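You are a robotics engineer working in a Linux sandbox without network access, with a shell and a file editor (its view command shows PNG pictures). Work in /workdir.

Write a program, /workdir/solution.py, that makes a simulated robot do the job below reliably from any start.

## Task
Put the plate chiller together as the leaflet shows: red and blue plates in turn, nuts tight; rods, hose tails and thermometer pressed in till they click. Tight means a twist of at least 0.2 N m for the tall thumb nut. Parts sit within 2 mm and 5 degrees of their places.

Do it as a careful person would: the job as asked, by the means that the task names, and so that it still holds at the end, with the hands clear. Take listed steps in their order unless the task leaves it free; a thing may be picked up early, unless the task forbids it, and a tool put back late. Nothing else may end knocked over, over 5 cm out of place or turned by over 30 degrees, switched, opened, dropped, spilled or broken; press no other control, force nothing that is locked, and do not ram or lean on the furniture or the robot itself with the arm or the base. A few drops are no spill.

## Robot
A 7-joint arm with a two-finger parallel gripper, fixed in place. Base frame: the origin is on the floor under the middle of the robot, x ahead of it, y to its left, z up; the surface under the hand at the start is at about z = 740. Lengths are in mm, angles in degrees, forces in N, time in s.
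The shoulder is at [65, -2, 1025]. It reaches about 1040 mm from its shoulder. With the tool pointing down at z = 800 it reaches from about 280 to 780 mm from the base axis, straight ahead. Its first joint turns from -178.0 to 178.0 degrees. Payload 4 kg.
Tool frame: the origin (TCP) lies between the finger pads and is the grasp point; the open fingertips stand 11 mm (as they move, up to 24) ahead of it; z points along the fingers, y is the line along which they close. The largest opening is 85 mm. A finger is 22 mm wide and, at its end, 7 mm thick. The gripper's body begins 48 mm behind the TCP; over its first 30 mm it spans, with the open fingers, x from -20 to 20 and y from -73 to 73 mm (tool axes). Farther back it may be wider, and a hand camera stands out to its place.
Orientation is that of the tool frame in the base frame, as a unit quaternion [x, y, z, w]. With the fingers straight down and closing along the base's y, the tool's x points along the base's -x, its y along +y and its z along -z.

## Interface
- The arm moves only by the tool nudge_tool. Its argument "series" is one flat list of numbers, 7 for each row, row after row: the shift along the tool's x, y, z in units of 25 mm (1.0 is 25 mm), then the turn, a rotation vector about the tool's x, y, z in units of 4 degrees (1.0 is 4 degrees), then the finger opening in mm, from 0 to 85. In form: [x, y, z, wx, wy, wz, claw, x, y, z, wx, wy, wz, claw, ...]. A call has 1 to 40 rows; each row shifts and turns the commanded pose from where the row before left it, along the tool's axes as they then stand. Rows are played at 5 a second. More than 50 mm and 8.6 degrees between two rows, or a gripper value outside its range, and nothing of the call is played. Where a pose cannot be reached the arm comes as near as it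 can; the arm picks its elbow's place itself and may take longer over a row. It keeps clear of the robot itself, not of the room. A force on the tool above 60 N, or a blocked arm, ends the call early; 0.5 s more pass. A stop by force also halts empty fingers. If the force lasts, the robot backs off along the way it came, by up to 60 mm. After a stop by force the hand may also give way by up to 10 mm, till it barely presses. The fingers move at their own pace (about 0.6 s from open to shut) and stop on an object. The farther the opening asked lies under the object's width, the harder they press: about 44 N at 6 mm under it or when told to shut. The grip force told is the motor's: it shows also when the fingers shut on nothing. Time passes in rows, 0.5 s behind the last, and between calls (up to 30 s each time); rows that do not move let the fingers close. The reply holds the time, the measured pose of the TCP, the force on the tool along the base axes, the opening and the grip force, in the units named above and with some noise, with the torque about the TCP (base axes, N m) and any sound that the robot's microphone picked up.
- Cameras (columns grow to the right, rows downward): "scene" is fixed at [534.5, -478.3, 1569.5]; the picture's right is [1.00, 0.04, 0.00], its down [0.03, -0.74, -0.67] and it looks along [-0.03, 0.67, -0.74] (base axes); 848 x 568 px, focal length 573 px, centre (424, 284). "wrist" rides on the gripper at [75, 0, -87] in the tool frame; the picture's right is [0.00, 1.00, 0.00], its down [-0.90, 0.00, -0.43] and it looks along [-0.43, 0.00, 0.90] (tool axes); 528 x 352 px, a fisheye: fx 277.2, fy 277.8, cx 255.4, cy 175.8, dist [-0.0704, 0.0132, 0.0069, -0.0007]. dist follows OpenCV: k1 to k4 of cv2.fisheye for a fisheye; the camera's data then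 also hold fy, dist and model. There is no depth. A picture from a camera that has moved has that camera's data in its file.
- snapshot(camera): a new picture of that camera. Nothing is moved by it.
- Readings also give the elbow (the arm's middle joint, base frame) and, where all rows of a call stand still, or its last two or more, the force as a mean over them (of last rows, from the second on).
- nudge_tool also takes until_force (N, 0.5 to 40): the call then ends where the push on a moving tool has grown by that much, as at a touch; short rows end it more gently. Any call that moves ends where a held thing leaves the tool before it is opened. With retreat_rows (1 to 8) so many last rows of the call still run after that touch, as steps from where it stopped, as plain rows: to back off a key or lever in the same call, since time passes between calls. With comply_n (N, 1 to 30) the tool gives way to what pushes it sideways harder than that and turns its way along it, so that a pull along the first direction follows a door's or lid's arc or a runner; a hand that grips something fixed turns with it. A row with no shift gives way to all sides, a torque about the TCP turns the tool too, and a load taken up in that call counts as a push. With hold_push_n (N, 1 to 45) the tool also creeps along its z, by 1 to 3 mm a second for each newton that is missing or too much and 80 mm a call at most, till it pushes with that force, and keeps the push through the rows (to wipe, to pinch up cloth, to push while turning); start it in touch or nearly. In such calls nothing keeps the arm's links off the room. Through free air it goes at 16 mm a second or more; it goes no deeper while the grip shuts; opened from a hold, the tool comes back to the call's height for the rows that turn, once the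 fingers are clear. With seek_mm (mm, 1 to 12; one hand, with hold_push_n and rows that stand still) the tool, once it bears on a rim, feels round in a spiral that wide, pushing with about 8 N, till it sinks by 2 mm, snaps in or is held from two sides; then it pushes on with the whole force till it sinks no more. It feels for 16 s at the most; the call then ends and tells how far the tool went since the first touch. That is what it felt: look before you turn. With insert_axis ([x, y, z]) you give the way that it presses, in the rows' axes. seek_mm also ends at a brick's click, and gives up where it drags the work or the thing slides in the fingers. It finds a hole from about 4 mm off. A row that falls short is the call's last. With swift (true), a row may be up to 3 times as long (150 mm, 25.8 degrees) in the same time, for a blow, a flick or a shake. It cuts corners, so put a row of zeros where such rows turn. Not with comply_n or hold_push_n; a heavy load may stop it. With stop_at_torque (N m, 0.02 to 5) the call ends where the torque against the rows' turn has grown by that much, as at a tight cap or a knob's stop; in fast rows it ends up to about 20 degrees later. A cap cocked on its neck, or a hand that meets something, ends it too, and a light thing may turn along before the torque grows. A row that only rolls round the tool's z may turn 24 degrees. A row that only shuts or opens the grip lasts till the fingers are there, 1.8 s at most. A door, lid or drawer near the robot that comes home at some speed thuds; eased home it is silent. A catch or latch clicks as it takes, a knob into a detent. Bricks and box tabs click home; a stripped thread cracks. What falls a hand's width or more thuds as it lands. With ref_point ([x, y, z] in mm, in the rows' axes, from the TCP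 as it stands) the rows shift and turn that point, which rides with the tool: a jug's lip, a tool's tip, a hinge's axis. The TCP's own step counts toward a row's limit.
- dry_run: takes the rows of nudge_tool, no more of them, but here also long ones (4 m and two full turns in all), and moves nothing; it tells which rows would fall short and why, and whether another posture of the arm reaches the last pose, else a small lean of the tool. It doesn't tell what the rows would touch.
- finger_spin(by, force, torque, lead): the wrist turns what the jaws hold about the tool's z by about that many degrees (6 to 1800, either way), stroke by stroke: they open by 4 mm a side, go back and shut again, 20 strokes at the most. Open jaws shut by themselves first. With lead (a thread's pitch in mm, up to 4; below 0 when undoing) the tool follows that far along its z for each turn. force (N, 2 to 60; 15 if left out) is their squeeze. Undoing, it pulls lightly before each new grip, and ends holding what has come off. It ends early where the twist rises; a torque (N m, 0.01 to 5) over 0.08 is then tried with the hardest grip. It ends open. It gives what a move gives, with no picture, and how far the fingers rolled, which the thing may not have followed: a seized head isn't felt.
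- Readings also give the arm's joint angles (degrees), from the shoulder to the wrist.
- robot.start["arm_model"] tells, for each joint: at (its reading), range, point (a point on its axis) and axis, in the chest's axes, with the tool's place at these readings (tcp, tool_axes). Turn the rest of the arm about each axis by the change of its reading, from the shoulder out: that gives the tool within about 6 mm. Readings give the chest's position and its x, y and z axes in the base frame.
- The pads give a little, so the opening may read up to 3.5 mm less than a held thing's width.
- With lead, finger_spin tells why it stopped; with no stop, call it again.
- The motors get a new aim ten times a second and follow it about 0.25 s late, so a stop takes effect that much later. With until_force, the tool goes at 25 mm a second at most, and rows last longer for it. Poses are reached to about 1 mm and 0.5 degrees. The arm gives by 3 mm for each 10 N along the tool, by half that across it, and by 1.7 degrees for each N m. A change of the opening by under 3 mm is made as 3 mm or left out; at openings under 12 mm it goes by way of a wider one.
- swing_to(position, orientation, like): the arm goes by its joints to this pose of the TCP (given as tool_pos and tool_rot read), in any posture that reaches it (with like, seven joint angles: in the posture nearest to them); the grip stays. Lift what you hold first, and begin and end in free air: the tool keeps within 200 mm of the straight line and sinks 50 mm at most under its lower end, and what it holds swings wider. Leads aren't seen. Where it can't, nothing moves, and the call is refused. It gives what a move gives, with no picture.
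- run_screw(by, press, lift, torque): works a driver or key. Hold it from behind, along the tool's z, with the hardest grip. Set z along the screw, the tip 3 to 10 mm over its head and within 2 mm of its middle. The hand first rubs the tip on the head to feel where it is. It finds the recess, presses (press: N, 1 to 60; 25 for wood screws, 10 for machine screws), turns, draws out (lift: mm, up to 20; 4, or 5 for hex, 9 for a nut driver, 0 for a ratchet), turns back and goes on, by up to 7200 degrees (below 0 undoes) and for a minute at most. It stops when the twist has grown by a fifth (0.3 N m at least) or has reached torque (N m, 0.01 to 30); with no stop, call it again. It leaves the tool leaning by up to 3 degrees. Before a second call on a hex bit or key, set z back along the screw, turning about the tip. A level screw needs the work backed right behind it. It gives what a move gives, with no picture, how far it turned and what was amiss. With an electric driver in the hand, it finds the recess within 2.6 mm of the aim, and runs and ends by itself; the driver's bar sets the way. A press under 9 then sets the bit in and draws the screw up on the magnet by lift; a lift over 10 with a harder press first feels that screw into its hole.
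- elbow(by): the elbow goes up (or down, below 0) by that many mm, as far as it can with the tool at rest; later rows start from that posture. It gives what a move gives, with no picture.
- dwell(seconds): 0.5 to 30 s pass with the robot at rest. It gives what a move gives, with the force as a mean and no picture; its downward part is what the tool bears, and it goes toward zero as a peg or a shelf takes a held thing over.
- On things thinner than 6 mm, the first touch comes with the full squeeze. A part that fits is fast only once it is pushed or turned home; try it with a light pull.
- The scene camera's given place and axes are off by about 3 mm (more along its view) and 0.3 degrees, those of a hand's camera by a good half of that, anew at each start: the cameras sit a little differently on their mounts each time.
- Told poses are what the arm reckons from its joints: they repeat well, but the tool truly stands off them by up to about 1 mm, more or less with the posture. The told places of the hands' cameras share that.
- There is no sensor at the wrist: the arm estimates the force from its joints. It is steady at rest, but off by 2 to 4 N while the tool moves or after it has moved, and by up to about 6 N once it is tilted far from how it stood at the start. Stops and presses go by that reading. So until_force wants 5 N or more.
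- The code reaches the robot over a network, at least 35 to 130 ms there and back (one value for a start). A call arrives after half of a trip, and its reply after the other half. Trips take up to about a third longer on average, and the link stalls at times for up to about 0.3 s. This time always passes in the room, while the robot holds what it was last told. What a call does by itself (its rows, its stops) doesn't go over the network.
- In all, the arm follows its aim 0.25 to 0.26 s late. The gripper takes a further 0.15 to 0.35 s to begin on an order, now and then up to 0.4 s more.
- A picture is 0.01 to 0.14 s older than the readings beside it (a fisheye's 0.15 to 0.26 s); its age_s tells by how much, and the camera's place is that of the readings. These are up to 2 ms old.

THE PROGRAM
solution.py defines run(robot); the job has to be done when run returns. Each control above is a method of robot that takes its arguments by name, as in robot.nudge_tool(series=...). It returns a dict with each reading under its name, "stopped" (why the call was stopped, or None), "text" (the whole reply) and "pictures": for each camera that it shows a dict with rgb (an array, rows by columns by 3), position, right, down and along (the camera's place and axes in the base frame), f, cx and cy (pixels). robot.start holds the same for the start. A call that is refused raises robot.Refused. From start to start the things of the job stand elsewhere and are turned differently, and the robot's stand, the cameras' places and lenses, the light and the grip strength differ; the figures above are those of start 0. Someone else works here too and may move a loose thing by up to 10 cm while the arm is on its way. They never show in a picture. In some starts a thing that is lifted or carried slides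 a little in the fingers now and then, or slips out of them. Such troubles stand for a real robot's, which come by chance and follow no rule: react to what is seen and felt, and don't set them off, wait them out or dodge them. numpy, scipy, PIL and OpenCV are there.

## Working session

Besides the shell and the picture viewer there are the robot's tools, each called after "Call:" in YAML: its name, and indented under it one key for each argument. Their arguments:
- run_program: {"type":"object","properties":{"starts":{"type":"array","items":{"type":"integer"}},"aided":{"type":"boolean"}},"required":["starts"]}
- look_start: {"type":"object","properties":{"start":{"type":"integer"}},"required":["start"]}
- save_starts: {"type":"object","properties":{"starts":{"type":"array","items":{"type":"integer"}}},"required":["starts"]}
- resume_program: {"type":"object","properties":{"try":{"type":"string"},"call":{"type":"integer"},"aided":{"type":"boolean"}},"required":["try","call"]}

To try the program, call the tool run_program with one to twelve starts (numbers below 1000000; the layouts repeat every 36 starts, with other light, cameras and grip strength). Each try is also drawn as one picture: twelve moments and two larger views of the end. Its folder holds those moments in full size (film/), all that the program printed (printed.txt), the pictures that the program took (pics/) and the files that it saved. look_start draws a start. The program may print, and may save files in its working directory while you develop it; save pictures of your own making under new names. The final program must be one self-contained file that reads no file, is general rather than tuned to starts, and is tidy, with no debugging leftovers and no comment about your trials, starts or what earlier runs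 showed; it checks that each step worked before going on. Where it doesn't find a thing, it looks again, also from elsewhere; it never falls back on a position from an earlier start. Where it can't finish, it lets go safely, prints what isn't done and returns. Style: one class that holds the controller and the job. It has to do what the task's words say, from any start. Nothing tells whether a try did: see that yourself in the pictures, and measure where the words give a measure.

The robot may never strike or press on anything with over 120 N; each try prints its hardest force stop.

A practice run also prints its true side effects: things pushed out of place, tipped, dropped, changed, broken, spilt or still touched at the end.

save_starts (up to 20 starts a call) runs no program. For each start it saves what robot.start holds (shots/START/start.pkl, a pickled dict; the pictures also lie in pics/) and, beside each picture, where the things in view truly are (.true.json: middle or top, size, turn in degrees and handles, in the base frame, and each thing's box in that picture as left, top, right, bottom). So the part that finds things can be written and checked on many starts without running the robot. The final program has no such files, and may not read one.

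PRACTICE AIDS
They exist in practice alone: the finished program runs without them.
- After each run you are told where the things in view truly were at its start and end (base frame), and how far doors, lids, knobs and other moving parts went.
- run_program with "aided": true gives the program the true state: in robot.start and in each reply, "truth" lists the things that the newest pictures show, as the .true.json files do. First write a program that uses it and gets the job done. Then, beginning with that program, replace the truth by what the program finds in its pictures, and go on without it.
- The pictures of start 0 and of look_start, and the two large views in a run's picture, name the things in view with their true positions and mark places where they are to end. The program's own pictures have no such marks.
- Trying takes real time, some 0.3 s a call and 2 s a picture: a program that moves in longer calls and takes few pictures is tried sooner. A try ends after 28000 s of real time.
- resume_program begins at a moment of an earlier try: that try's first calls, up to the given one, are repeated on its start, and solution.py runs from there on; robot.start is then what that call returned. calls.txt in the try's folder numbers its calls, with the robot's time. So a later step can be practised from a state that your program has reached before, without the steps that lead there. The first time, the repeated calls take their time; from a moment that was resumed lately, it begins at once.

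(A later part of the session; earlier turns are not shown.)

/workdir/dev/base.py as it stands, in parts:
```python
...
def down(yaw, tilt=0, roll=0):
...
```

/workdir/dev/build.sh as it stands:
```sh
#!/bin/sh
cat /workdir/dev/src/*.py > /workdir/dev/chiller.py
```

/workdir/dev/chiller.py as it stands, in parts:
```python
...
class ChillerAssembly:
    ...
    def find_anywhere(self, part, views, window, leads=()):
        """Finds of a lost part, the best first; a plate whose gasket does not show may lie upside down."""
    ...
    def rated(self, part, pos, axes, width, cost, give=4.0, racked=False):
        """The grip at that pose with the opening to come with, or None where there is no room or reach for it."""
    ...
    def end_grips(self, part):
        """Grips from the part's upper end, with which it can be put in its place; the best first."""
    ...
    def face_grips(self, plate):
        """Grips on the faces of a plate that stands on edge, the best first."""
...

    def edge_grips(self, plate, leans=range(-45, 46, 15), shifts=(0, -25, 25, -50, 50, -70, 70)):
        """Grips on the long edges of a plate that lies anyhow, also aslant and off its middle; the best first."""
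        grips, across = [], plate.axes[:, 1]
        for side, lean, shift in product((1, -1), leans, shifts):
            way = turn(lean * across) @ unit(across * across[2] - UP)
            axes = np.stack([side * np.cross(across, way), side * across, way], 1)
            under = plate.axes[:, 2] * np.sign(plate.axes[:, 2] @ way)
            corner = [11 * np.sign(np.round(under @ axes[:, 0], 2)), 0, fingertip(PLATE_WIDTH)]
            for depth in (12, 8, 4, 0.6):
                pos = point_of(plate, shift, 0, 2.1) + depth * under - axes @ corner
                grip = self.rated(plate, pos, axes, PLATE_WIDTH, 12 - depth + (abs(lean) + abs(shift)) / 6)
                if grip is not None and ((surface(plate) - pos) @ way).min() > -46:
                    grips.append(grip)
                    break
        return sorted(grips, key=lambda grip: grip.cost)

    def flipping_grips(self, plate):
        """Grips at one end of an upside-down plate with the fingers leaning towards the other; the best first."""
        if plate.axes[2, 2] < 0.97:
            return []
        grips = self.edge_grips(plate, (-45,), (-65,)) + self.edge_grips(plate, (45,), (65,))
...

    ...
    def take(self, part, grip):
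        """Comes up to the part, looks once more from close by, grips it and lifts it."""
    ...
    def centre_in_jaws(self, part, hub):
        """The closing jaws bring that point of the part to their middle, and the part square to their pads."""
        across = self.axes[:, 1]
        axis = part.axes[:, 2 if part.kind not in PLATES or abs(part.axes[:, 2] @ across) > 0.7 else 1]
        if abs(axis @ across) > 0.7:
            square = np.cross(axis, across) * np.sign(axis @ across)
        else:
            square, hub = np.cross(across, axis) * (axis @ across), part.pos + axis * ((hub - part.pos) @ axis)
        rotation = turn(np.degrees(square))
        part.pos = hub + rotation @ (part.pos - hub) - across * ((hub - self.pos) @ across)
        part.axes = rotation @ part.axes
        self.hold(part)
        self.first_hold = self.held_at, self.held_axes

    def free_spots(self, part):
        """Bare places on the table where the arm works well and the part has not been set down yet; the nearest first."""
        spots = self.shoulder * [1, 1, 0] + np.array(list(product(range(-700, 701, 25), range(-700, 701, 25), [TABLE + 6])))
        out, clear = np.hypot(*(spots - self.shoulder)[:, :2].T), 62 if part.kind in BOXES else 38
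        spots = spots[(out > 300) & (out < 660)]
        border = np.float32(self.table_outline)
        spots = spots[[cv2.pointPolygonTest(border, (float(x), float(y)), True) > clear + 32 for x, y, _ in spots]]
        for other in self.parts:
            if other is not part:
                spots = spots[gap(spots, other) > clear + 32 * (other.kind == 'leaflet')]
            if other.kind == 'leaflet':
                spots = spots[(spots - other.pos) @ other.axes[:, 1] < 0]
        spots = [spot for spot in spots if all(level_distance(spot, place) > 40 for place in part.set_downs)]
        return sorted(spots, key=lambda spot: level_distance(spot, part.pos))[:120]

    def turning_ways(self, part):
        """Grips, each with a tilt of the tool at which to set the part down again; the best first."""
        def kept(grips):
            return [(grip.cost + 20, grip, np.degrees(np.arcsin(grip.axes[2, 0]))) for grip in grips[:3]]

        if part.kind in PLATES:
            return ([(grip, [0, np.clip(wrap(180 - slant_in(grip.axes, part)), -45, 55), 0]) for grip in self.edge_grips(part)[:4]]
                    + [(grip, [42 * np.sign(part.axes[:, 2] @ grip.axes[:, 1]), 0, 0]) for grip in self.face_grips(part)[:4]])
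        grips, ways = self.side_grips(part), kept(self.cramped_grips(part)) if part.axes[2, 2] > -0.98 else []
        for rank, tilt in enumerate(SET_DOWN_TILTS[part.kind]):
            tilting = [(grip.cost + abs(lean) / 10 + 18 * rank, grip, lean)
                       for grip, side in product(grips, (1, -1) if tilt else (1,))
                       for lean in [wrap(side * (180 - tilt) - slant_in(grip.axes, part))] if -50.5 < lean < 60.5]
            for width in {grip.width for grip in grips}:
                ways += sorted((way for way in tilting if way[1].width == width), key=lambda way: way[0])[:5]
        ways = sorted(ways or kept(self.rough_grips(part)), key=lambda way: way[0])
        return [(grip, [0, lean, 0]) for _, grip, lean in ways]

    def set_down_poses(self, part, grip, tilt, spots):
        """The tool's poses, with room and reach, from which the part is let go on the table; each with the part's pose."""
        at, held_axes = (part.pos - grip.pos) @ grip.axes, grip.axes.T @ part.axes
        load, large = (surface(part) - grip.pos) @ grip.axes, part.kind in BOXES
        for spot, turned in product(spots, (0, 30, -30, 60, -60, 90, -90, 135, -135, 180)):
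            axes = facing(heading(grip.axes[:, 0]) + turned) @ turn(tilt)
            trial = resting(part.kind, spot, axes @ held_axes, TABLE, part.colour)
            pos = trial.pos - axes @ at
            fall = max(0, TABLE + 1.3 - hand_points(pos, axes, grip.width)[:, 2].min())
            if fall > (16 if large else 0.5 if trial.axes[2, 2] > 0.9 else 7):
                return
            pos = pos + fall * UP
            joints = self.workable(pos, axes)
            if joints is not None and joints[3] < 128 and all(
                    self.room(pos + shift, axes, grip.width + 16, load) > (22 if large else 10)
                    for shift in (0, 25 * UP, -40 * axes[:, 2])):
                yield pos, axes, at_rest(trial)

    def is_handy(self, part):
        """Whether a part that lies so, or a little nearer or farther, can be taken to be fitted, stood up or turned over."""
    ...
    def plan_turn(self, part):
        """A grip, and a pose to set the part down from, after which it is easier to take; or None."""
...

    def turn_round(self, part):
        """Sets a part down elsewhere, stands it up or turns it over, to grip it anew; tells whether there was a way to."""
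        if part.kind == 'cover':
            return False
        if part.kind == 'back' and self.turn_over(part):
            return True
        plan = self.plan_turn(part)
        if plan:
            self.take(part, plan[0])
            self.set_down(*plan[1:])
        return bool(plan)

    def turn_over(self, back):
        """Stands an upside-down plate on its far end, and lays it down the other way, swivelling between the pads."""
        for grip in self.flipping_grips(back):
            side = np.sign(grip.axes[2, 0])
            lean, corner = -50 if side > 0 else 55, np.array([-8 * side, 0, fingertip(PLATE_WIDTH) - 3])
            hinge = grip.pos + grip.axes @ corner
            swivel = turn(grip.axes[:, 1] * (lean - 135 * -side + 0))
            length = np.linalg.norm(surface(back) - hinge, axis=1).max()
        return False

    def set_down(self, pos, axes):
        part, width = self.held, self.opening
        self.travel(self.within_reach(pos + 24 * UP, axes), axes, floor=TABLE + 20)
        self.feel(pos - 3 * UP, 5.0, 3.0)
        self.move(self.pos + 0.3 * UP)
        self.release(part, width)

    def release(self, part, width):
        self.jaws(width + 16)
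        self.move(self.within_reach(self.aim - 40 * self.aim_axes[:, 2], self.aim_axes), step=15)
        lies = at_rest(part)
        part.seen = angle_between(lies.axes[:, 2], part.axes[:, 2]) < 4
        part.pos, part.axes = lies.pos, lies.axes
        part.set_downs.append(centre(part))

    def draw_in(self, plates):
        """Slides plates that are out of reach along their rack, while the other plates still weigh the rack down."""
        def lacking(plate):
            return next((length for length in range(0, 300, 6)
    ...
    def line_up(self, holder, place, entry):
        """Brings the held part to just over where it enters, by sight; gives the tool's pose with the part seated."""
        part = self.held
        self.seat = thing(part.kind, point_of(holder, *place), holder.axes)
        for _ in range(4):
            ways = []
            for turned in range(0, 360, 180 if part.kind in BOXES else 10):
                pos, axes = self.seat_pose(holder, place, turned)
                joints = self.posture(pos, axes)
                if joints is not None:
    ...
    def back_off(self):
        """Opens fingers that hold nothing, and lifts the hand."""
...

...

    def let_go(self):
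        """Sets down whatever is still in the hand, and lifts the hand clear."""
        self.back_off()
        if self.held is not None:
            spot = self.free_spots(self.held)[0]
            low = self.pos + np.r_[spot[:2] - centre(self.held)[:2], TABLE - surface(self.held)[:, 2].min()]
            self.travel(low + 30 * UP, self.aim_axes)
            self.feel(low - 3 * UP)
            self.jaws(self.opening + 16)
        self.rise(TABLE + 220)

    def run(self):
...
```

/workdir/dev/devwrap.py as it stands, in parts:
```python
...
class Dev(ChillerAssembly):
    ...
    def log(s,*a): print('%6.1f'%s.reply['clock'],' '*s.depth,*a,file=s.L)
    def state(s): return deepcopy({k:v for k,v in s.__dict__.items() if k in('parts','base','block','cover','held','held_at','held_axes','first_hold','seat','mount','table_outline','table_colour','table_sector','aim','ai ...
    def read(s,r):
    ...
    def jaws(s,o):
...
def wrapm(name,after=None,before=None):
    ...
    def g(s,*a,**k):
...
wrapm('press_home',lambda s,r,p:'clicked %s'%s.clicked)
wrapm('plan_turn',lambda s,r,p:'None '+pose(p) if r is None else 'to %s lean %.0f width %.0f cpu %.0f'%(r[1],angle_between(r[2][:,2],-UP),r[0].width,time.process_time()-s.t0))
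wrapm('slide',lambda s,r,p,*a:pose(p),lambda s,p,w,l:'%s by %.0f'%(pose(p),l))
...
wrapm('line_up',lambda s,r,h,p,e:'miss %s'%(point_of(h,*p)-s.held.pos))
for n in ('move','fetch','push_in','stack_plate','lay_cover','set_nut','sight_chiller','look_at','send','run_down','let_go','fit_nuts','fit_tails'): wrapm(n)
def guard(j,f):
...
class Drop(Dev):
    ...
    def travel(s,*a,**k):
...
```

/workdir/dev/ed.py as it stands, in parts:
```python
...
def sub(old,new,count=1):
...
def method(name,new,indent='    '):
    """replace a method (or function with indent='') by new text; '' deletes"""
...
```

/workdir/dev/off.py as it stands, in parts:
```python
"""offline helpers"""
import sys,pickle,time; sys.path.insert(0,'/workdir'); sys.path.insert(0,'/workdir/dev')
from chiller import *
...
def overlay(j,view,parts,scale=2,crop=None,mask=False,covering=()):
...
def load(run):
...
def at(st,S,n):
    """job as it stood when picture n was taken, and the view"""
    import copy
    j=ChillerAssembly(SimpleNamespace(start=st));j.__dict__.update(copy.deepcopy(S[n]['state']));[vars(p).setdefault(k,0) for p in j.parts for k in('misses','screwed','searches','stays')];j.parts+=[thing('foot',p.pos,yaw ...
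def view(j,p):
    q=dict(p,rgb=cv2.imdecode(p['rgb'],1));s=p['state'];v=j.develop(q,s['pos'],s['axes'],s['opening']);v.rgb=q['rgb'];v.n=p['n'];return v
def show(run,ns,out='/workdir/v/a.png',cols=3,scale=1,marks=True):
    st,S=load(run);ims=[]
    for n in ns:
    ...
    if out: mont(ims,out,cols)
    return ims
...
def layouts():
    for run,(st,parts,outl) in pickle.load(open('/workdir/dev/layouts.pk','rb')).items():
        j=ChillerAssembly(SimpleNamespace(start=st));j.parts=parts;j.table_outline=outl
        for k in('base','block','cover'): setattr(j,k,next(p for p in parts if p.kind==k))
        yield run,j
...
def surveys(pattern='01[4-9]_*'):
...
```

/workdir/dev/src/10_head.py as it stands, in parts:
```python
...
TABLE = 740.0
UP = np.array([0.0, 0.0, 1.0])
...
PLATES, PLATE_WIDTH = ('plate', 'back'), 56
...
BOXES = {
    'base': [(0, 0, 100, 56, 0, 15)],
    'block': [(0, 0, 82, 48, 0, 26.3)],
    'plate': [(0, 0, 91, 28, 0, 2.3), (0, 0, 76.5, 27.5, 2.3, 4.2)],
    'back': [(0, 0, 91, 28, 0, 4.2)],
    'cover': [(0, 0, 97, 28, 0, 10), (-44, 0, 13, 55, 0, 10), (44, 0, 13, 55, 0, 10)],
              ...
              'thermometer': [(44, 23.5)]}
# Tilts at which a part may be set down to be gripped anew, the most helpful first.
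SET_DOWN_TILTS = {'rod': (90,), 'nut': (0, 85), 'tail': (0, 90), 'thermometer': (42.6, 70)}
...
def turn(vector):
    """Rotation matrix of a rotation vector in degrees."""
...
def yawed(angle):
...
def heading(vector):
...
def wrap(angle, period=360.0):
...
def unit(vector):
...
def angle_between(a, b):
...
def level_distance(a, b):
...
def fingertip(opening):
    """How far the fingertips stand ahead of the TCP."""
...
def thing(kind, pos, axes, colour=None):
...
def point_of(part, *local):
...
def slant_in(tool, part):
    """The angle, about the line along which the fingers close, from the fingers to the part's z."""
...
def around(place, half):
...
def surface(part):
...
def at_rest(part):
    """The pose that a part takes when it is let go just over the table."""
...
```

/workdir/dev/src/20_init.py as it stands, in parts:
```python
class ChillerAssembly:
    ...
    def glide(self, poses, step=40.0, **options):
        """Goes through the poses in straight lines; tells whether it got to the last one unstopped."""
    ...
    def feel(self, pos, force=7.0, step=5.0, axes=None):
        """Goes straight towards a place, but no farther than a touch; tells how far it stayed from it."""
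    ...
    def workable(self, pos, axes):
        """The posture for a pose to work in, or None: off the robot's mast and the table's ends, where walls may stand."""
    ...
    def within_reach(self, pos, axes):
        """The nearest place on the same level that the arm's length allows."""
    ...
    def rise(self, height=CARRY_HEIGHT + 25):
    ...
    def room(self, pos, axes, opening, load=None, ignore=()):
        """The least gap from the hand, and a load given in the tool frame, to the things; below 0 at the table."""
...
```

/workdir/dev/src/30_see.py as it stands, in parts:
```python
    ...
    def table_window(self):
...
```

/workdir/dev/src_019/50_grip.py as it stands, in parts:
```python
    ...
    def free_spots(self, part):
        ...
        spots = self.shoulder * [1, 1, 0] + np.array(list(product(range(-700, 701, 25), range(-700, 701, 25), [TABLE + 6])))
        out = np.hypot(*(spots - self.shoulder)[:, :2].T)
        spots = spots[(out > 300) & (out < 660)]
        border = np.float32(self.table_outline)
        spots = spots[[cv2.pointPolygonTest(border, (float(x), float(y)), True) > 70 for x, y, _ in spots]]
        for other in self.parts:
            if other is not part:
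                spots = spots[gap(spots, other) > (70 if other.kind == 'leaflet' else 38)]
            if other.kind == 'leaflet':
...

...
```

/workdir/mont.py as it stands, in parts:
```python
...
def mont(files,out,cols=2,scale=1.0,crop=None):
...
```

```bash
cd /workdir/dev; cat > /tmp/e.py <<'E'
import sys; sys.path.insert(0,'/workdir/dev')
from ed import *
method('turn_over','''
    def turn_over(self, back):
        """Stands an upside-down plate on its far end and lays it down the other way; it swivels between the pads."""
        def arc(length):
            """The tool's places as the hinge comes down round the plate's lower end."""
            return [end - axes @ hinge + length * (np.cos(angle) * UP - np.sin(angle) * ahead)
                    for angle in np.radians(np.linspace(5, 82, 12))]

        for grip in self.flipping_grips(back):
            side = np.sign(grip.axes[2, 0])
            hinge = np.array([-9 * side, 0, fingertip(PLATE_WIDTH) - 2])
            hub, swivel = grip.pos + grip.axes @ hinge, turn(-85 * side * grip.axes[:, 1])
            plate = thing('plate', hub + swivel @ (back.pos - hub), swivel @ back.axes @ turn([180, 0, 0]), back.colour)
            reach = level_distance(back.pos, hub) + 91
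            for pos, axes, lies in self.set_down_poses(plate, grip, [0, -50 * side, 0], self.free_spots(back)):
                ahead = unit(axes[:, 2] * [1, 1, 0])
                end = np.r_[(pos + axes @ hinge + reach * ahead)[:2], TABLE]
                if all(self.workable(stop, axes) is not None and self.room(stop, axes, 72) > 15 for stop in arc(reach)):
                    self.take(back, grip)
                    self.travel(self.within_reach(arc(reach)[0] + 25 * UP, axes), axes)
                    reach += self.feel(arc(reach)[0] - 15 * UP, 6.0, 3.0) - 15
                    self.glide([(stop, axes) for stop in arc(reach - 2)], 8, until_force=25)
                    back.kind, back.pos, back.axes = lies.kind, lies.pos, lies.axes
                    self.release(back)
                    back.seen = False
                    return True
        return False
''')
sub("""        part, width = self.held, self.opening
        self.travel(self.within_reach(pos + 24""","""        self.travel(self.within_reach(pos + 24""")
sub("self.release(part, width)","self.release(self.held)")
sub("""    def release(self, part, width):
        self.jaws(width + 16)""","""    def release(self, part):
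        self.jaws(self.opening + 16)""")
sub("(16 if large else 0.5","(20 if large else 0.5")
method('let_go','''
    def let_go(self):
        """Sets down whatever is still in the hand, and lifts the hand clear."""
        self.back_off()
        if self.held is not None:
            grip = SimpleNamespace(pos=self.pos, axes=self.axes, width=self.opening)
            poses = (pose for lean in (0, 30, -30, 50, -50)
                     for pose in self.set_down_poses(self.held, grip, [0, lean, 0], self.free_spots(self.held)))
            self.set_down(*next(poses, (np.r_[self.aim[:2], TABLE + 30], self.aim_axes))[:2])
        self.rise(TABLE + 220)
''')
E
python3 /tmp/e.py && sh build.sh && python3 - <<'E'
import re
t=open('/workdir/dev/devwrap.py').read()
t=t.replace("'table_outline',","'table_outline','table_axis',")
t=t.replace("for n in ('move',","wrapm('turn_over',lambda s,r,p:'%s %s %s'%(r,s.pos,pose(p)))\nfor n in ('set_down','move',")
open('/workdir/dev/devwrap.py','w').write(t)
t=open('/workdir/dev/off.py').read()
t=t.replace("j.parts+=[thing('foot'","[vars(p).setdefault('set_downs',[]) for p in j.parts];j.table_axis=None if j.table_outline is None else unit(max(np.diff(cv2.boxPoints(cv2.minAreaRect(np.float32(j.table_outline))),axis=0),key=np.linalg.norm));j.parts+=[thing('foot'")
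t=t.replace("j.parts=parts;j.table_outline=outl","j.parts=parts;j.table_outline=outl;[vars(p).setdefault(k,v) for p in parts for k,v in vars(thing('x',0,0)).items()];j.table_axis=unit(max(np.diff(cv2.boxPoints(cv2.minAreaRect(np.float32(outl))),axis=0),key=np.linalg.norm))")
open('/workdir/dev/off.py','w').write(t)
E
cat > /tmp/s.py <<'E'
import sys; sys.path.insert(0,'/workdir/dev')
from off import *
def pose(p): return '%s %s y%.1f t%.1f m%.2f s%.2f'%(p.kind,p.pos,heading(p.axes[:,0]),angle_between(p.axes[:,2],UP),p.match,p.score)
st,S=load('019_start108')
for ns in ([42,43],[51,52],list(range(42,51)),[21,22]):
    j,v=at(st,S,ns[0]);V=[view(j,S[n]) for n in ns]
    lost=thing('plate',[474,342,840],np.eye(3),'red');t=time.time()
    r=j.find_anywhere(lost,V,around(lost.pos,230) if len(ns)<5 else j.table_window());print(ns,[pose(p) for p in r],'%.0fs'%(time.time()-t))
    if ns[0]==42 and len(ns)==2: keep=j,V,r
j,V,r=keep
mont([overlay(j,v,r[:1],1.5) for v in V],'/workdir/v/a.png',2)
j.parts.append(r[0]);t=time.time()
G=j.edge_grips(r[0]);print([(g.pos,round(g.cost),round(angle_between(g.axes[:,2],-UP))) for g in G[:5]],time.time()-t,len(j.flipping_grips(r[0])))
p=j.plan_turn(r[0]);print(p and p[1],time.time()-t)
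st,S=load('019_start102');j,v=at(st,S,40);p=[p for p in j.parts if p.kind=='plate' and p.axes[2,2]<.8][0];t=time.time()
G=j.edge_grips(p);print([(g.pos,round(g.cost),round(angle_between(g.axes[:,2],-UP))) for g in G[:5]],time.time()-t)
q=j.plan_turn(p);print(q and q[1],time.time()-t)
st,S=load('019_start108');j,v=at(st,S,23);p=[p for p in j.parts if p.kind=='plate' and p.pos[2]<745][0];t=time.time()
print([(g.pos,round(g.cost),g.opening) for g in j.end_grips(p)])
G=j.edge_grips(p);print([(g.pos,round(g.cost),round(angle_between(g.axes[:,2],-UP)),g.opening) for g in G[:5]],time.time()-t)
q=j.plan_turn(p);print(q and q[1],time.time()-t)
E
python3 /tmp/s.py
```

```text
[42, 43] ['back [460.2 438.3 750.4] y-2.7 t19.2 m0.61 s0.58'] 4s
[51, 52] ['back [460.2 438.9 749.1] y-2.6 t20.0 m0.65 s0.60'] 3s
[42, 43, 44, 45, 46, 47, 48, 49, 50] ['back [460.3 438.3 750.8] y-2.7 t20.1 m0.67 s0.61'] 7s
[21, 22] ['plate [403.8 403.3 740. ] y36.2 t0.0 m0.93 s0.76'] 3s
[] 0.20638179779052734 0
None 0.41060733795166016
[] 0.01338815689086914
None 0.16529631614685059
[(array([397.3, 398.6, 762.2]), 25, 63), (array([390.9, 393.9, 762.2]), 27, 63)]
[(array([383.6, 388.6, 761.2]), 24, 0, 63), (array([347.3, 362. , 761.2]), 25, 0, 72), (array([379.1, 385.3, 763.4]), 25, 15, 66), (array([363.4, 373.8, 761.2]), 26, 0, 66), (array([359. , 370.5, 763.4]), 28, 15, 66)] 0.7272641658782959
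[214.6 610.3 761.2] 1.597243070602417
```

View /workdir/v/a.png

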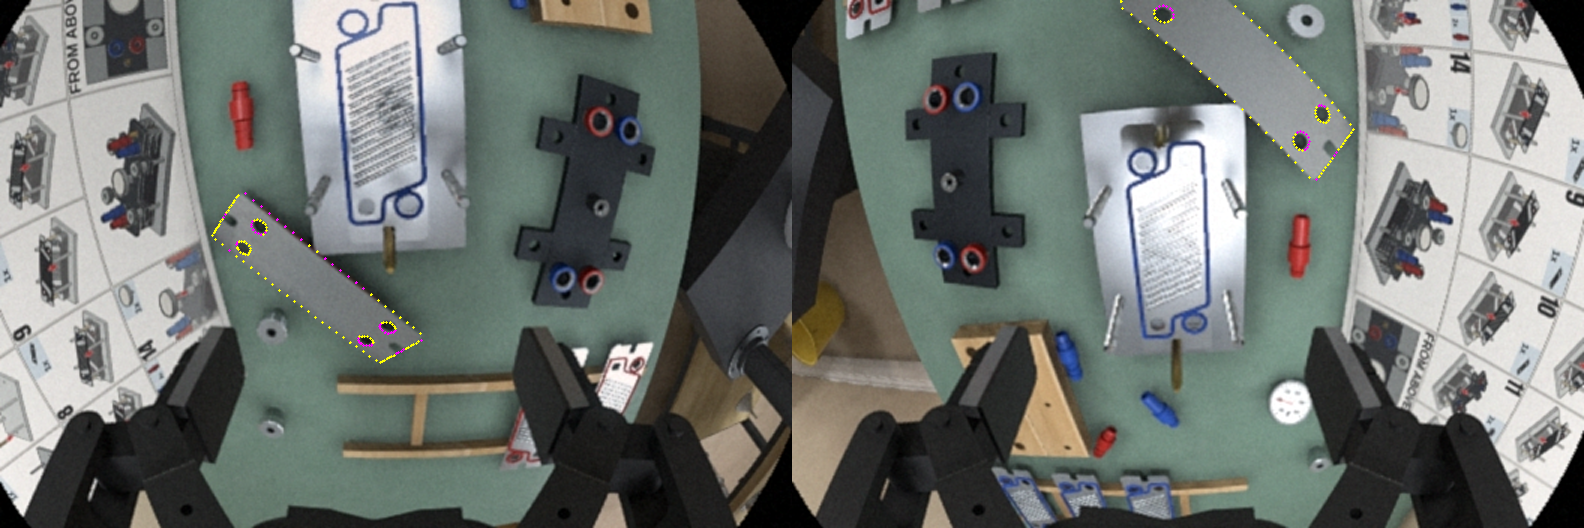

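```bash
cd /workdir/dev; cat > /tmp/e.py <<'E'
import sys; sys.path.insert(0,'/workdir/dev')
from ed import *
method('edge_grips','''
    def edge_grips(self, plate, leans=range(-45, 46, 15), shifts=(0, -25, 25, -50, 50, -70, 70)):
        """Grips on the long edges of a plate that lies anyhow, also aslant and off its middle; the best first."""
        grips, (length, width, _) = [], plate.axes.T
        level = unit(np.cross(UP, length))
        for across, side, lean, shift in product([width] + [level] * (abs(width[2]) > 0.05), (1, -1), leans, shifts):
            way = turn(lean * across) @ unit(across * across[2] - UP)
            axes = np.stack([side * np.cross(across, way), side * across, way], 1)
            under = np.cross(length, across) * np.sign(np.cross(length, across) @ way)
            corner = [11 * np.sign(np.round(under @ axes[:, 0], 2)), 0, fingertip(PLATE_WIDTH)]
            rolled = 28 * abs(width @ under)
            for depth in (12, 8, 4, 0.6):
                pos = point_of(plate, shift, 0, 2.1) + (depth + rolled) * under - axes @ corner
                cost = 12 - depth + (abs(lean) + abs(shift) + 2 * rolled) / 6
                grip = self.rated(plate, pos, axes, PLATE_WIDTH, cost, 54 if rolled > 1 else 4)
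                if grip is not None and ((surface(plate) - pos) @ way).min() > -46:
                    grips.append(grip)
                    break
        return sorted(grips, key=lambda grip: grip.cost)
''')
E
python3 /tmp/e.py && sh build.sh; cat > /tmp/s.py <<'E'
import sys; sys.path.insert(0,'/workdir/dev')
from off import *
def pose(p): return '%s %s y%.1f t%.1f m%.2f s%.2f'%(p.kind,p.pos,heading(p.axes[:,0]),angle_between(p.axes[:,2],UP),p.match,p.score)
st,S=load('019_start108')
ns=[42,43]
j,v=at(st,S,ns[0]);V=[view(j,S[n]) for n in ns]
lost=thing('plate',[474,342,840],np.eye(3),'red');t=time.time()
r=j.find_anywhere(lost,V,around(lost.pos,230))
j.parts.append(r[0]);t=time.time();print(r[0].axes.round(2).tolist())
G=j.edge_grips(r[0]);print([(g.pos,round(g.cost),round(angle_between(g.axes[:,2],-UP))) for g in G[:5]],time.time()-t,len(j.flipping_grips(r[0])))
p=j.plan_turn(r[0]);print(p and p[1],time.time()-t)
st,S=load('019_start102');j,v=at(st,S,40);p=[p for p in j.parts if p.kind=='plate' and p.axes[2,2]<.8][0];t=time.time()
print(p.axes.round(2).tolist(),(p.pos-j.base.pos)@j.base.axes,(j.base.axes.T@p.axes).round(2).tolist(),level_distance(p.pos,j.shoulder))
G=j.edge_grips(p);print([(g.pos,round(g.cost),round(angle_between(g.axes[:,2],-UP))) for g in G[:5]],time.time()-t)
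q=j.plan_turn(p);print(q and q[1],time.time()-t)
show('019_start102',[35,36,37,38],cols=2,scale=1.5)
E
python3 /tmp/s.py
```

```text
[[1.0, 0.04, 0.02], [-0.05, 0.94, 0.33], [-0.01, -0.33, 0.94]]Traceback (most recent call last):
  File "/tmp/s.py", line 10, in <module>
    G=j.edge_grips(r[0]);print([(g.pos,round(g.cost),round(angle_between(g.axes[:,2],-UP))) for g in G[:5]],time.time()-t,len(j.flipping_grips(r[0])))
  File "/workdir/dev/chiller.py", line 1373, in edge_grips
    for across, side, lean, shift in product([width] + [level] * (abs(width[2]) > 0.05), (1, -1), leans, shifts):
                                                       ~~~~~~~~^~~~~~~~~~~~~~~~~~~~~~~~
TypeError: can't multiply sequence by non-int of type 'numpy.bool'
```

View /workdir/v/a.png

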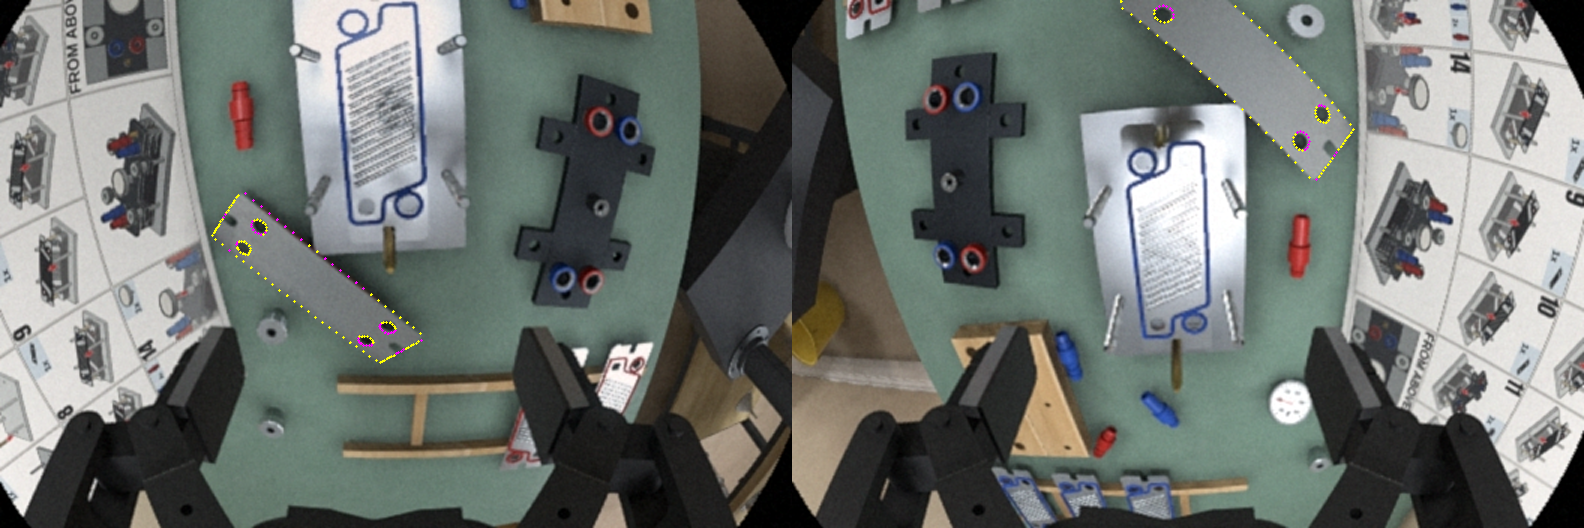

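```bash
cd /workdir/dev; cat > /tmp/e.py <<'E'
import sys; sys.path.insert(0,'/workdir/dev')
from ed import *
sub("""        level = unit(np.cross(UP, length))
        for across, side, lean, shift in product([width] + [level] * (abs(width[2]) > 0.05), (1, -1), leans, shifts):""",
"""        closings = [width, unit(np.cross(UP, length))] if abs(width[2]) > 0.05 else [width]
        for across, side, lean, shift in product(closings, (1, -1), leans, shifts):""")
E
python3 /tmp/e.py && sh build.sh; python3 /tmp/s.py
```

```text
[[1.0, 0.04, 0.02], [-0.05, 0.94, 0.33], [-0.01, -0.33, 0.94]]
[(array([421.2, 440.8, 762.5]), 24, 0), (array([421.2, 440.8, 762.5]), 25, 0), (array([404.7, 441.5, 764.7]), 26, 15), (array([401.2, 441.7, 762.6]), 27, 0), (array([415.7, 441. , 764.7]), 27, 15)] 2.0873594284057617 0
[200.  607.1 761.1] 4.275871276855469
[[0.56, 0.62, 0.55], [-0.82, 0.28, 0.5], [0.16, -0.73, 0.66]] [104.1 -26.4  35.9] [[-0.97, -0.24, -0.04], [0.18, -0.64, -0.75], [0.16, -0.73, 0.66]] 657.2134482630165
[(array([400.9, 578.6, 768.6]), 27, 0), (array([400.9, 578.6, 768.6]), 28, 0), (array([409.9, 565.4, 774.2]), 31, 15), (array([409.9, 565.4, 774.2]), 32, 15), (array([396.3, 585.4, 766.9]), 36, 15)] 3.16674542427063
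None 7.021368980407715
```

View /workdir/v/a.png

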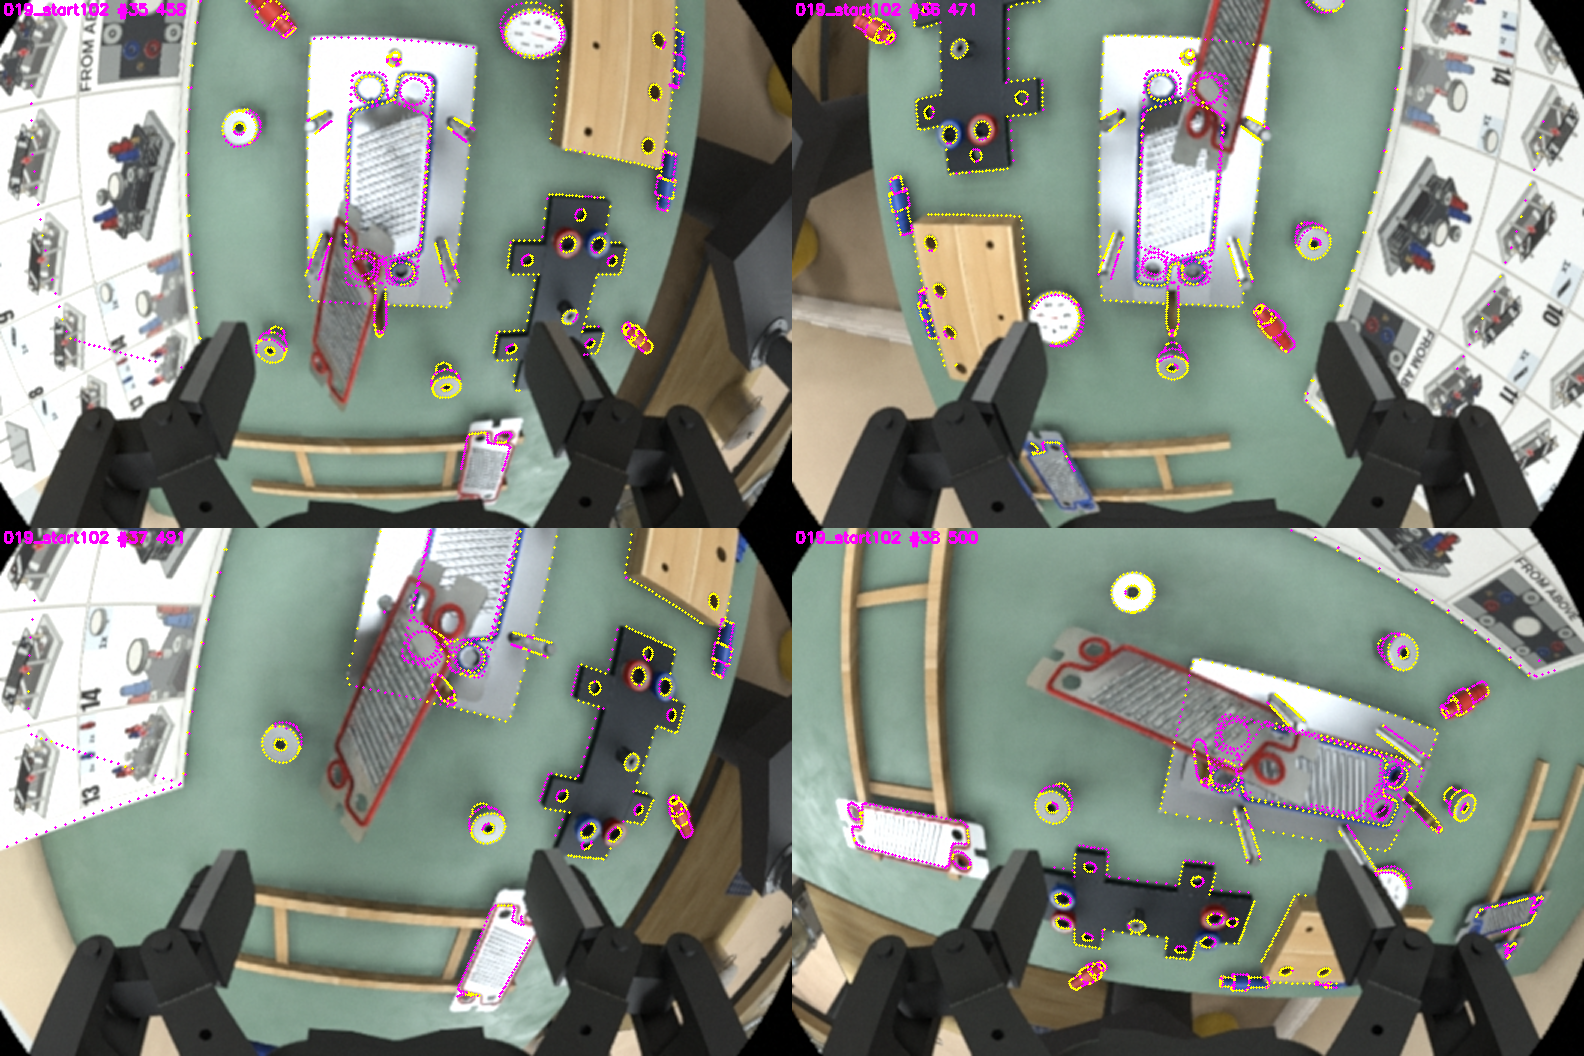

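```bash
cd /workdir/dev; cat > /tmp/e.py <<'E'
import sys; sys.path.insert(0,'/workdir/dev')
from ed import *
sub("""        if part.kind in PLATES:
            return ([(grip, [0, np.clip(wrap(180 - slant_in(grip.axes, part)), -45, 55), 0]) for grip in self.edge_grips(part)[:4]]
                    + [(grip, [42 * np.sign(part.axes[:, 2] @ grip.axes[:, 1]), 0, 0]) for grip in self.face_grips(part)[:4]])
""","")
method('turn_round','''
    def turn_round(self, part):
        """Sets a part down elsewhere, stands it up or turns it over, to grip it anew; tells whether there was a way to."""
        if part.kind == 'back' and self.turn_over(part):
            return True
        if part.kind in PLATES:
            for grip in sorted(self.edge_grips(part) + self.face_grips(part), key=lambda grip: grip.cost):
                self.take(part, grip)
                self.put_aside()
                return True
        elif part.kind != 'cover':
            plan = self.plan_turn(part, self.turning_ways(part))
            if plan:
                self.take(part, plan[0])
                self.set_down(*plan[1:])
                return True
        return False

    def put_aside(self):
        """Sets the held part down on a bare place: a plate that is held by its faces so that it tips over gasket up."""
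        part, grip = self.held, SimpleNamespace(pos=self.pos, axes=self.axes, width=self.opening)
        tilts = [[0, lean, 0] for lean in (np.clip(wrap(180 - slant_in(self.axes, part)), -45, 55), 0, 30, -30)]
        if part.kind in PLATES and self.opening < 20:
            tilts.insert(0, [42 * np.sign(self.held_axes[1, 2]) * (1 if part.kind == 'plate' else -1), 0, 0])
        plan = self.plan_turn(part, [(grip, tilt) for tilt in tilts], patience=1)
        self.set_down(*plan[1:] if plan else (np.r_[self.aim[:2], TABLE + 30], self.aim_axes))
''')
method('plan_turn','''
    def plan_turn(self, part, ways, patience=30):
        """Of so many usable ways, a grip and a pose to set the part down from, after which it is handy; or None."""
        spots, plans = self.free_spots(part), []
        others, self.parts = self.parts, [other for other in self.parts if other is not part]
        try:
            for grip, tilt in ways:
                poses = list(islice(self.set_down_poses(part, grip, tilt, spots), 20)) if len(plans) < patience else []
                for pos, axes, trial in poses:
                    if self.is_handy(trial):
                        return grip, pos, axes
                plans += [(grip, pos, axes) for pos, axes, _ in poses[:1]]
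        finally:
            self.parts = others
        return plans[0] if plans else None
''')
method('let_go','''
    def let_go(self):
        """Sets down whatever is still in the hand, and lifts the hand clear."""
        self.back_off()
        if self.held is not None:
            self.put_aside()
        self.rise(TABLE + 220)
''')
sub("""        axis = part.axes[:, 2 if part.kind not in PLATES or abs(part.axes[:, 2] @ across) > 0.7 else 1]
        if abs(axis @ across) > 0.7:
            square = np.cross(axis, across) * np.sign(axis @ across)
""","""        axis = part.axes[:, 2 if part.kind not in PLATES or self.opening < 20 else 1]
        if abs(axis @ across) > 0.7 or part.kind in PLATES:
            square = np.cross(axis, across) * np.sign(axis @ across)
            square *= np.arcsin(min(1, np.linalg.norm(square))) / (np.linalg.norm(square) + 1e-9)
""")
sub("""            square = np.cross(axis, across) * np.sign(axis @ across)
            square *= np.arcsin(min(1, np.linalg.norm(square))) / (np.linalg.norm(square) + 1e-9)
        else:
            square, hub = np.cross(across, axis) * (axis @ across), part.pos + axis * ((hub - part.pos) @ axis)
        rotation = turn(np.degrees(square))
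""","""            goal = across * np.sign(axis @ across)
        else:
            goal, hub = axis - across * (axis @ across), part.pos + axis * ((hub - part.pos) @ axis)
        rotation = turn(turn_between(axis, goal))
""")
method('lean_of','''
def turn_between(a, b):
    """The shortest rotation vector from one direction to another."""
    return unit(np.cross(a, b)) * angle_between(a, b)


def lean_of(axes):
    """Rotation vector by which a tool with these axes leans away from pointing straight down."""
    return turn_between(-UP, axes[:, 2])
''','')
E
python3 /tmp/e.py && sh build.sh; sed -i "s/wrapm('plan_turn',lambda s,r,p:/wrapm('plan_turn',lambda s,r,p,*a,**k:/" devwrap.py; cat > /tmp/s.py <<'E'
import sys; sys.path.insert(0,'/workdir/dev')
from off import *
st,S=load('019_start102');j,v=at(st,S,40);p=[p for p in j.parts if p.kind=='plate' and p.axes[2,2]<.8][0];t=time.time()
G=j.edge_grips(p);g=G[0];P0=copy.copy(p)
j.set_down=lambda pos,axes:print('set down',pos,angle_between(axes[:,2],-UP),(axes@j.held_axes)[:,2],time.time()-t)
print(len(j.free_spots(p)))
for o in (4,50):
    p.pos,p.axes=P0.pos,P0.axes
    j.pos,j.axes,j.opening=g.pos,g.axes,o;j.centre_in_jaws(p,g.pos);print(j.held_at,j.held_axes.round(2).tolist());j.put_aside()
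cv2.imwrite('/workdir/v/a.png',plan(j,600,marks=j.free_spots(p)))
E
python3 /tmp/s.py
```

```text
2
[-32.    0.3  -7.8] [[-0.99, -0.16, -0.0], [-0.0, -0.0, 1.0], [-0.16, 0.99, 0.0]]
set down [606.5 243.4 808. ] 30.00000019847841 [-1.   0.2 -0. ] 3.695674180984497
[-32.3  -2.7  -5.4] [[-0.99, 0.0, 0.16], [0.0, 1.0, -0.0], [-0.16, -0.0, -0.99]]
set down [150.3 597.7 770. ] 0.0036237034220402906 [-0.1  0.1  1. ] 3.85309100151062
```

```bash
cd /workdir/dev; cat > /tmp/e.py <<'E'
import sys; sys.path.insert(0,'/workdir/dev')
from ed import *
sub("""        out, clear = np.hypot(*(spots - self.shoulder)[:, :2].T), 62 if part.kind in BOXES else 38
        spots = spots[(out > 300) & (out < 660)]
        border = np.float32(self.table_outline)
        spots = spots[[cv2.pointPolygonTest(border, (float(x), float(y)), True) > clear + 32 for x, y, _ in spots]]
""","""        out = np.hypot(*(spots - self.shoulder)[:, :2].T)
        spots = spots[(out > 300) & (out < 700)]
        border = np.float32(self.table_outline)
        spots = spots[[cv2.pointPolygonTest(border, (float(x), float(y)), True) > 65 for x, y, _ in spots]]
""")
sub("> clear + 32 * (other.kind == 'leaflet')]","> (70 if other.kind == 'leaflet' else 38)]")
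sub("(22 if large else 10)","10")
E
python3 /tmp/e.py && sh build.sh; cat > /tmp/s.py <<'E'
import sys; sys.path.insert(0,'/workdir/dev')
from off import *
ims=[]
class Done(Exception): pass
for k,(run,j) in enumerate(layouts()):
    if k%3: continue
    j.parts.append(thing('foot',j.parts[0].pos,yawed(heading(j.parts[0].axes[:,0]))))
    j.parts=[p for p in j.parts if p.kind!='rod']
    p=next(p for p in j.parts if p.kind=='plate');t=time.time()
    S=j.free_spots(p);out=[]
    g=j.end_grips(p);
    j.set_down=lambda pos,axes:out.append(pos)
    if not g: p=[q for q in j.parts if q.kind=='plate' and j.end_grips(q)][0];g=j.end_grips(p)
    g=g[0];j.pos,j.axes,j.opening=g.pos,g.axes,56;j.aim,j.aim_axes=g.pos,g.axes;j.centre_in_jaws(p,g.pos)
    p.kind='back';j.parts=[q for q in j.parts if q is not p]+[p]
    plan_=j.plan_turn(p,[(SimpleNamespace(pos=j.pos,axes=j.axes,width=56),[0,0,0])],1);j.held=None
    if plan_ is None: print(run,len(S),'no place');continue
    lies=at_rest(thing('back',plan_[1]+plan_[2]@j.held_at,plan_[2]@j.held_axes));p.pos,p.axes=lies.pos,lies.axes
    def take(*a): raise Done
    j.take=take
    try: r=j.turn_over(p)
    except Done: r=True
    print(run,len(S),plan_[1],len(j.flipping_grips(p)),r,'%.1fs'%(time.time()-t))
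    im=plan(j,430);
    ims.append(im)
mont(ims,'/workdir/v/a.png',4)
E
python3 /tmp/s.py
```

```text
012_start0 53 [ 34.9 475.1 761. ] 1 False 0.3s
012_start5 84 [434.9 550.  761. ] 2 False 0.3s
012_start15 85 [310.1 325.1 761. ] 2 False 0.3s
012_start29 65 [385.1 -75.  761. ] 1 False 0.5s
```

View /workdir/v/a.png

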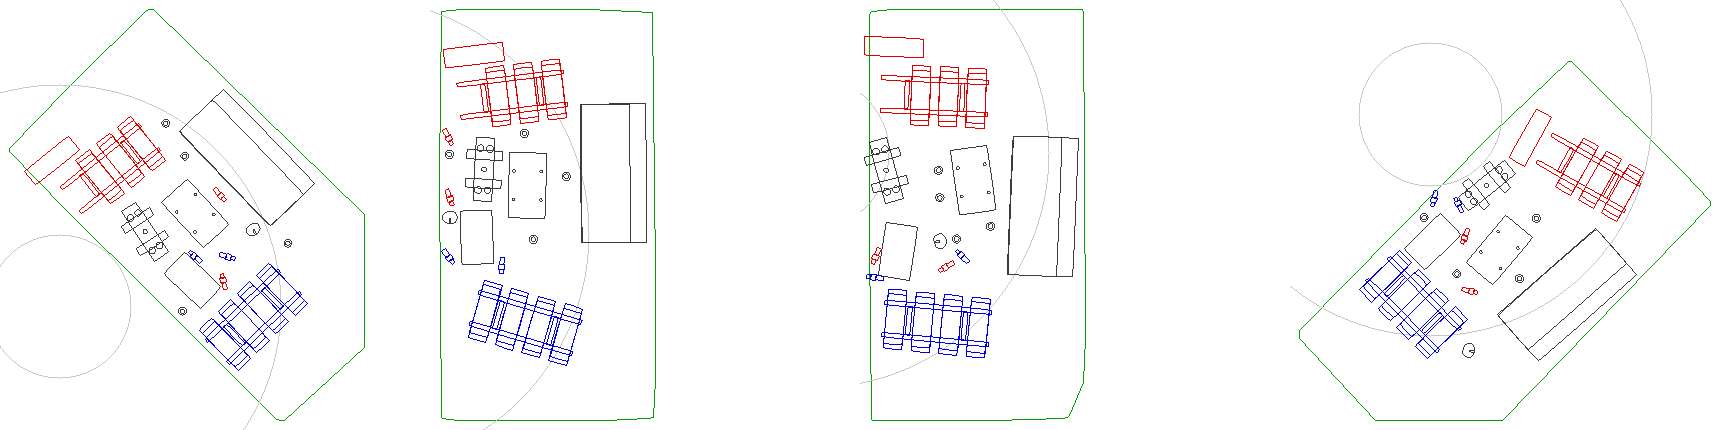

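```bash
cd /workdir/dev; cat > /tmp/e.py <<'E'
import sys; sys.path.insert(0,'/workdir/dev')
from ed import *
method('turn_over','''
    def turn_over(self):
        """Stands the held upside-down plate on its far end and lays it down the other way; it swivels between the pads."""
        def arc(length):
            """The tool's places as the hinge comes down round the plate's lower end."""
            return [end - axes @ hinge + length * (np.cos(angle) * UP - np.sin(angle) * ahead)
                    for angle in np.radians(np.linspace(5, 82, 12))]

        back, side = self.held, np.sign(self.axes[2, 0])
        hinge = np.array([-9 * side, 0, fingertip(PLATE_WIDTH) - 2])
        hub, swivel = self.pos + self.axes @ hinge, turn(-85 * side * self.axes[:, 1])
        plate = thing('plate', hub + swivel @ (point_of(back, 0, 0, 4.2) - hub), swivel @ back.axes @ turn([180, 0, 0]))
        reach, back.set_downs = level_distance(back.pos, hub) + 91, []
        for pos, axes, lies in self.set_down_poses(plate, self.grip(), [0, -50 * side, 0], self.free_spots(back)):
            ahead = unit(axes[:, 2] * [1, 1, 0])
            end = np.r_[(pos + axes @ hinge + reach * ahead)[:2], TABLE]
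            if all(self.workable(stop, axes) is not None and self.room(stop, axes, 72) > 10 for stop in arc(reach)):
                self.travel(self.within_reach(arc(reach)[0] + 25 * UP, axes), axes)
                reach += self.feel(arc(reach)[0] - 15 * UP, 6.0, 3.0) - 15
                self.glide([(stop, axes) for stop in arc(reach - 2)], 8, until_force=25)
                back.kind, back.pos, back.axes = lies.kind, lies.pos, lies.axes
                self.release(back)
                back.seen = False
                return
        self.put_aside()
''')
method('turn_round','''
    def turn_round(self, part):
        """Sets a part down elsewhere, stands it up or turns it over, to grip it anew; tells whether there was a way to."""
        if part.kind in PLATES:
            flips = self.flipping_grips(part) if part.kind == 'back' else []
            for grip in flips or sorted(self.edge_grips(part) + self.face_grips(part), key=lambda grip: grip.cost):
                self.take(part, grip)
                (self.turn_over if flips else self.put_aside)()
                return True
        elif part.kind != 'cover':
            plan = self.plan_turn(part, self.turning_ways(part))
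            if plan:
                self.take(part, plan[0])
                self.set_down(*plan[1:])
                return True
        return False

    def grip(self):
        return SimpleNamespace(pos=self.pos, axes=self.axes, width=self.opening)
''')
sub("part, grip = self.held, SimpleNamespace(pos=self.pos, axes=self.axes, width=self.opening)","part = self.held")
sub("[(grip, tilt) for tilt in tilts]","[(self.grip(), tilt) for tilt in tilts]")
sub("(20 if large else 0.5","(22 if large else 0.5")
E
python3 /tmp/e.py && sh build.sh; sed -i "s/^wrapm('turn_over'.*/wrapm('turn_over',lambda s,r:'%s'%s.pos);wrapm('put_aside',lambda s,r:'%s'%s.pos)/" devwrap.py; cat > /tmp/s.py <<'E'
import sys; sys.path.insert(0,'/workdir/dev')
from off import *
class Done(Exception): pass
def grab(j,p,g): j.pos,j.axes,j.opening=g.pos,g.axes,56;j.aim,j.aim_axes=g.pos,g.axes;j.centre_in_jaws(p,g.pos)
for run in surveys('01[89]_*'):
    st,S=load(run);j,_=at(st,S,14);j.held=None
    j.parts=[p for p in j.parts if p.kind!='rod'];t=time.time()
    p=[q for q in j.parts if q.kind=='plate' and j.end_grips(q)][0];grab(j,p,j.end_grips(p)[0])
    p.kind='back'
    plan_=j.plan_turn(p,[(j.grip(),[0,0,0])],1);j.held=None
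    if plan_ is None: print(run,'no place');continue
    lies=at_rest(thing('back',plan_[1]+plan_[2]@j.held_at,plan_[2]@j.held_axes));p.pos,p.axes=lies.pos,lies.axes
    F=j.flipping_grips(p);r=None
    def travel(pos,*a): raise Done(pos)
    def aside(): raise Done('aside')
    j.travel=travel;j.put_aside=aside
    if F:
        grab(j,p,F[0])
        try: j.turn_over()
        except Done as e: r=e
    print(run,len(j.free_spots(p)),plan_[1],len(F),r,'%.1fs'%(time.time()-t))
E
python3 /tmp/s.py
```

```text
018_start47 48 [359.9 350.1 761. ] 1 [310.8 431.1 924.9] 0.4s
018_start51 82 [310.  325.1 761. ] 2 [252.  352.8 924.9] 0.4s
018_start56 55 [310. 300. 761.] 1 [ 367.7 -656.6  924.9] 0.8s
018_start59 66 [235.  650.1 761. ] 2 [279.1 712.8 924.9] 0.7s
018_start65 64 [384.9 -74.9 761. ] 1 [494.4 131.1 924.9] 0.8s
018_start66 30 [ 35.  674.8 761. ] 1 [ 58.  707.5 924.9] 0.3s
018_start67 94 [134.9 375.3 761. ] 2 [-47.9 494.2 924.9] 0.8s
018_start71 66 [ 35.1 474.9 761. ] 1 aside 1.1s
018_start78 73 [ 85.1 550.1 761. ] 1 [-22.1 560.4 924.9] 0.6s
018_start85 52 [ 60. 500. 761.] 1 aside 0.9s
018_start90 78 [ 60.  424.8 761. ] 1 [577.3 -17.6 924.9] 0.6s
018_start93 66 [ 35.  499.9 761. ] 1 [201.4 715.6 924.9] 0.3s
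019_start100 43 [-15.  674.9 761. ] 1 [733.5 -18.2 924.9] 0.7s
019_start101 65 [384.8 -75.1 761. ] 1 [519.4 105.9 924.9] 0.4s
019_start102 37 [110.  524.9 761. ] 2 [ 47.8 669.  924.9] 0.4s
019_start103 91 [135.1 375.  761. ] 1 [-11.9 440.9 924.9] 0.7s
019_start104 52 [ 34.9 475.  761. ] 1 aside 0.5s
019_start105 97 [359.9 424.9 761. ] 1 [255.9 496.3 924.9] 0.4s
019_start106 38 [ 35.  575.2 761. ] 2 [ 76.6 640.7 924.9] 0.2s
019_start107 62 [ 60.1 499.9 761. ] 1 [-37.5 466.6 924.9] 0.3s
019_start108 54 [134.8 550.1 761. ] 1 [180.1 661.4 924.9] 0.5s
019_start109 92 [ 35.1 475.  761. ] 1 [  1.6 590.6 924.9] 0.6s
019_start110 82 [410.1 450.  761. ] 2 [467.9 444.8 924.9] 0.6s
019_start111 53 [184.9 550.  761. ] 1 [ 53.  513.4 924.9] 0.5s
```

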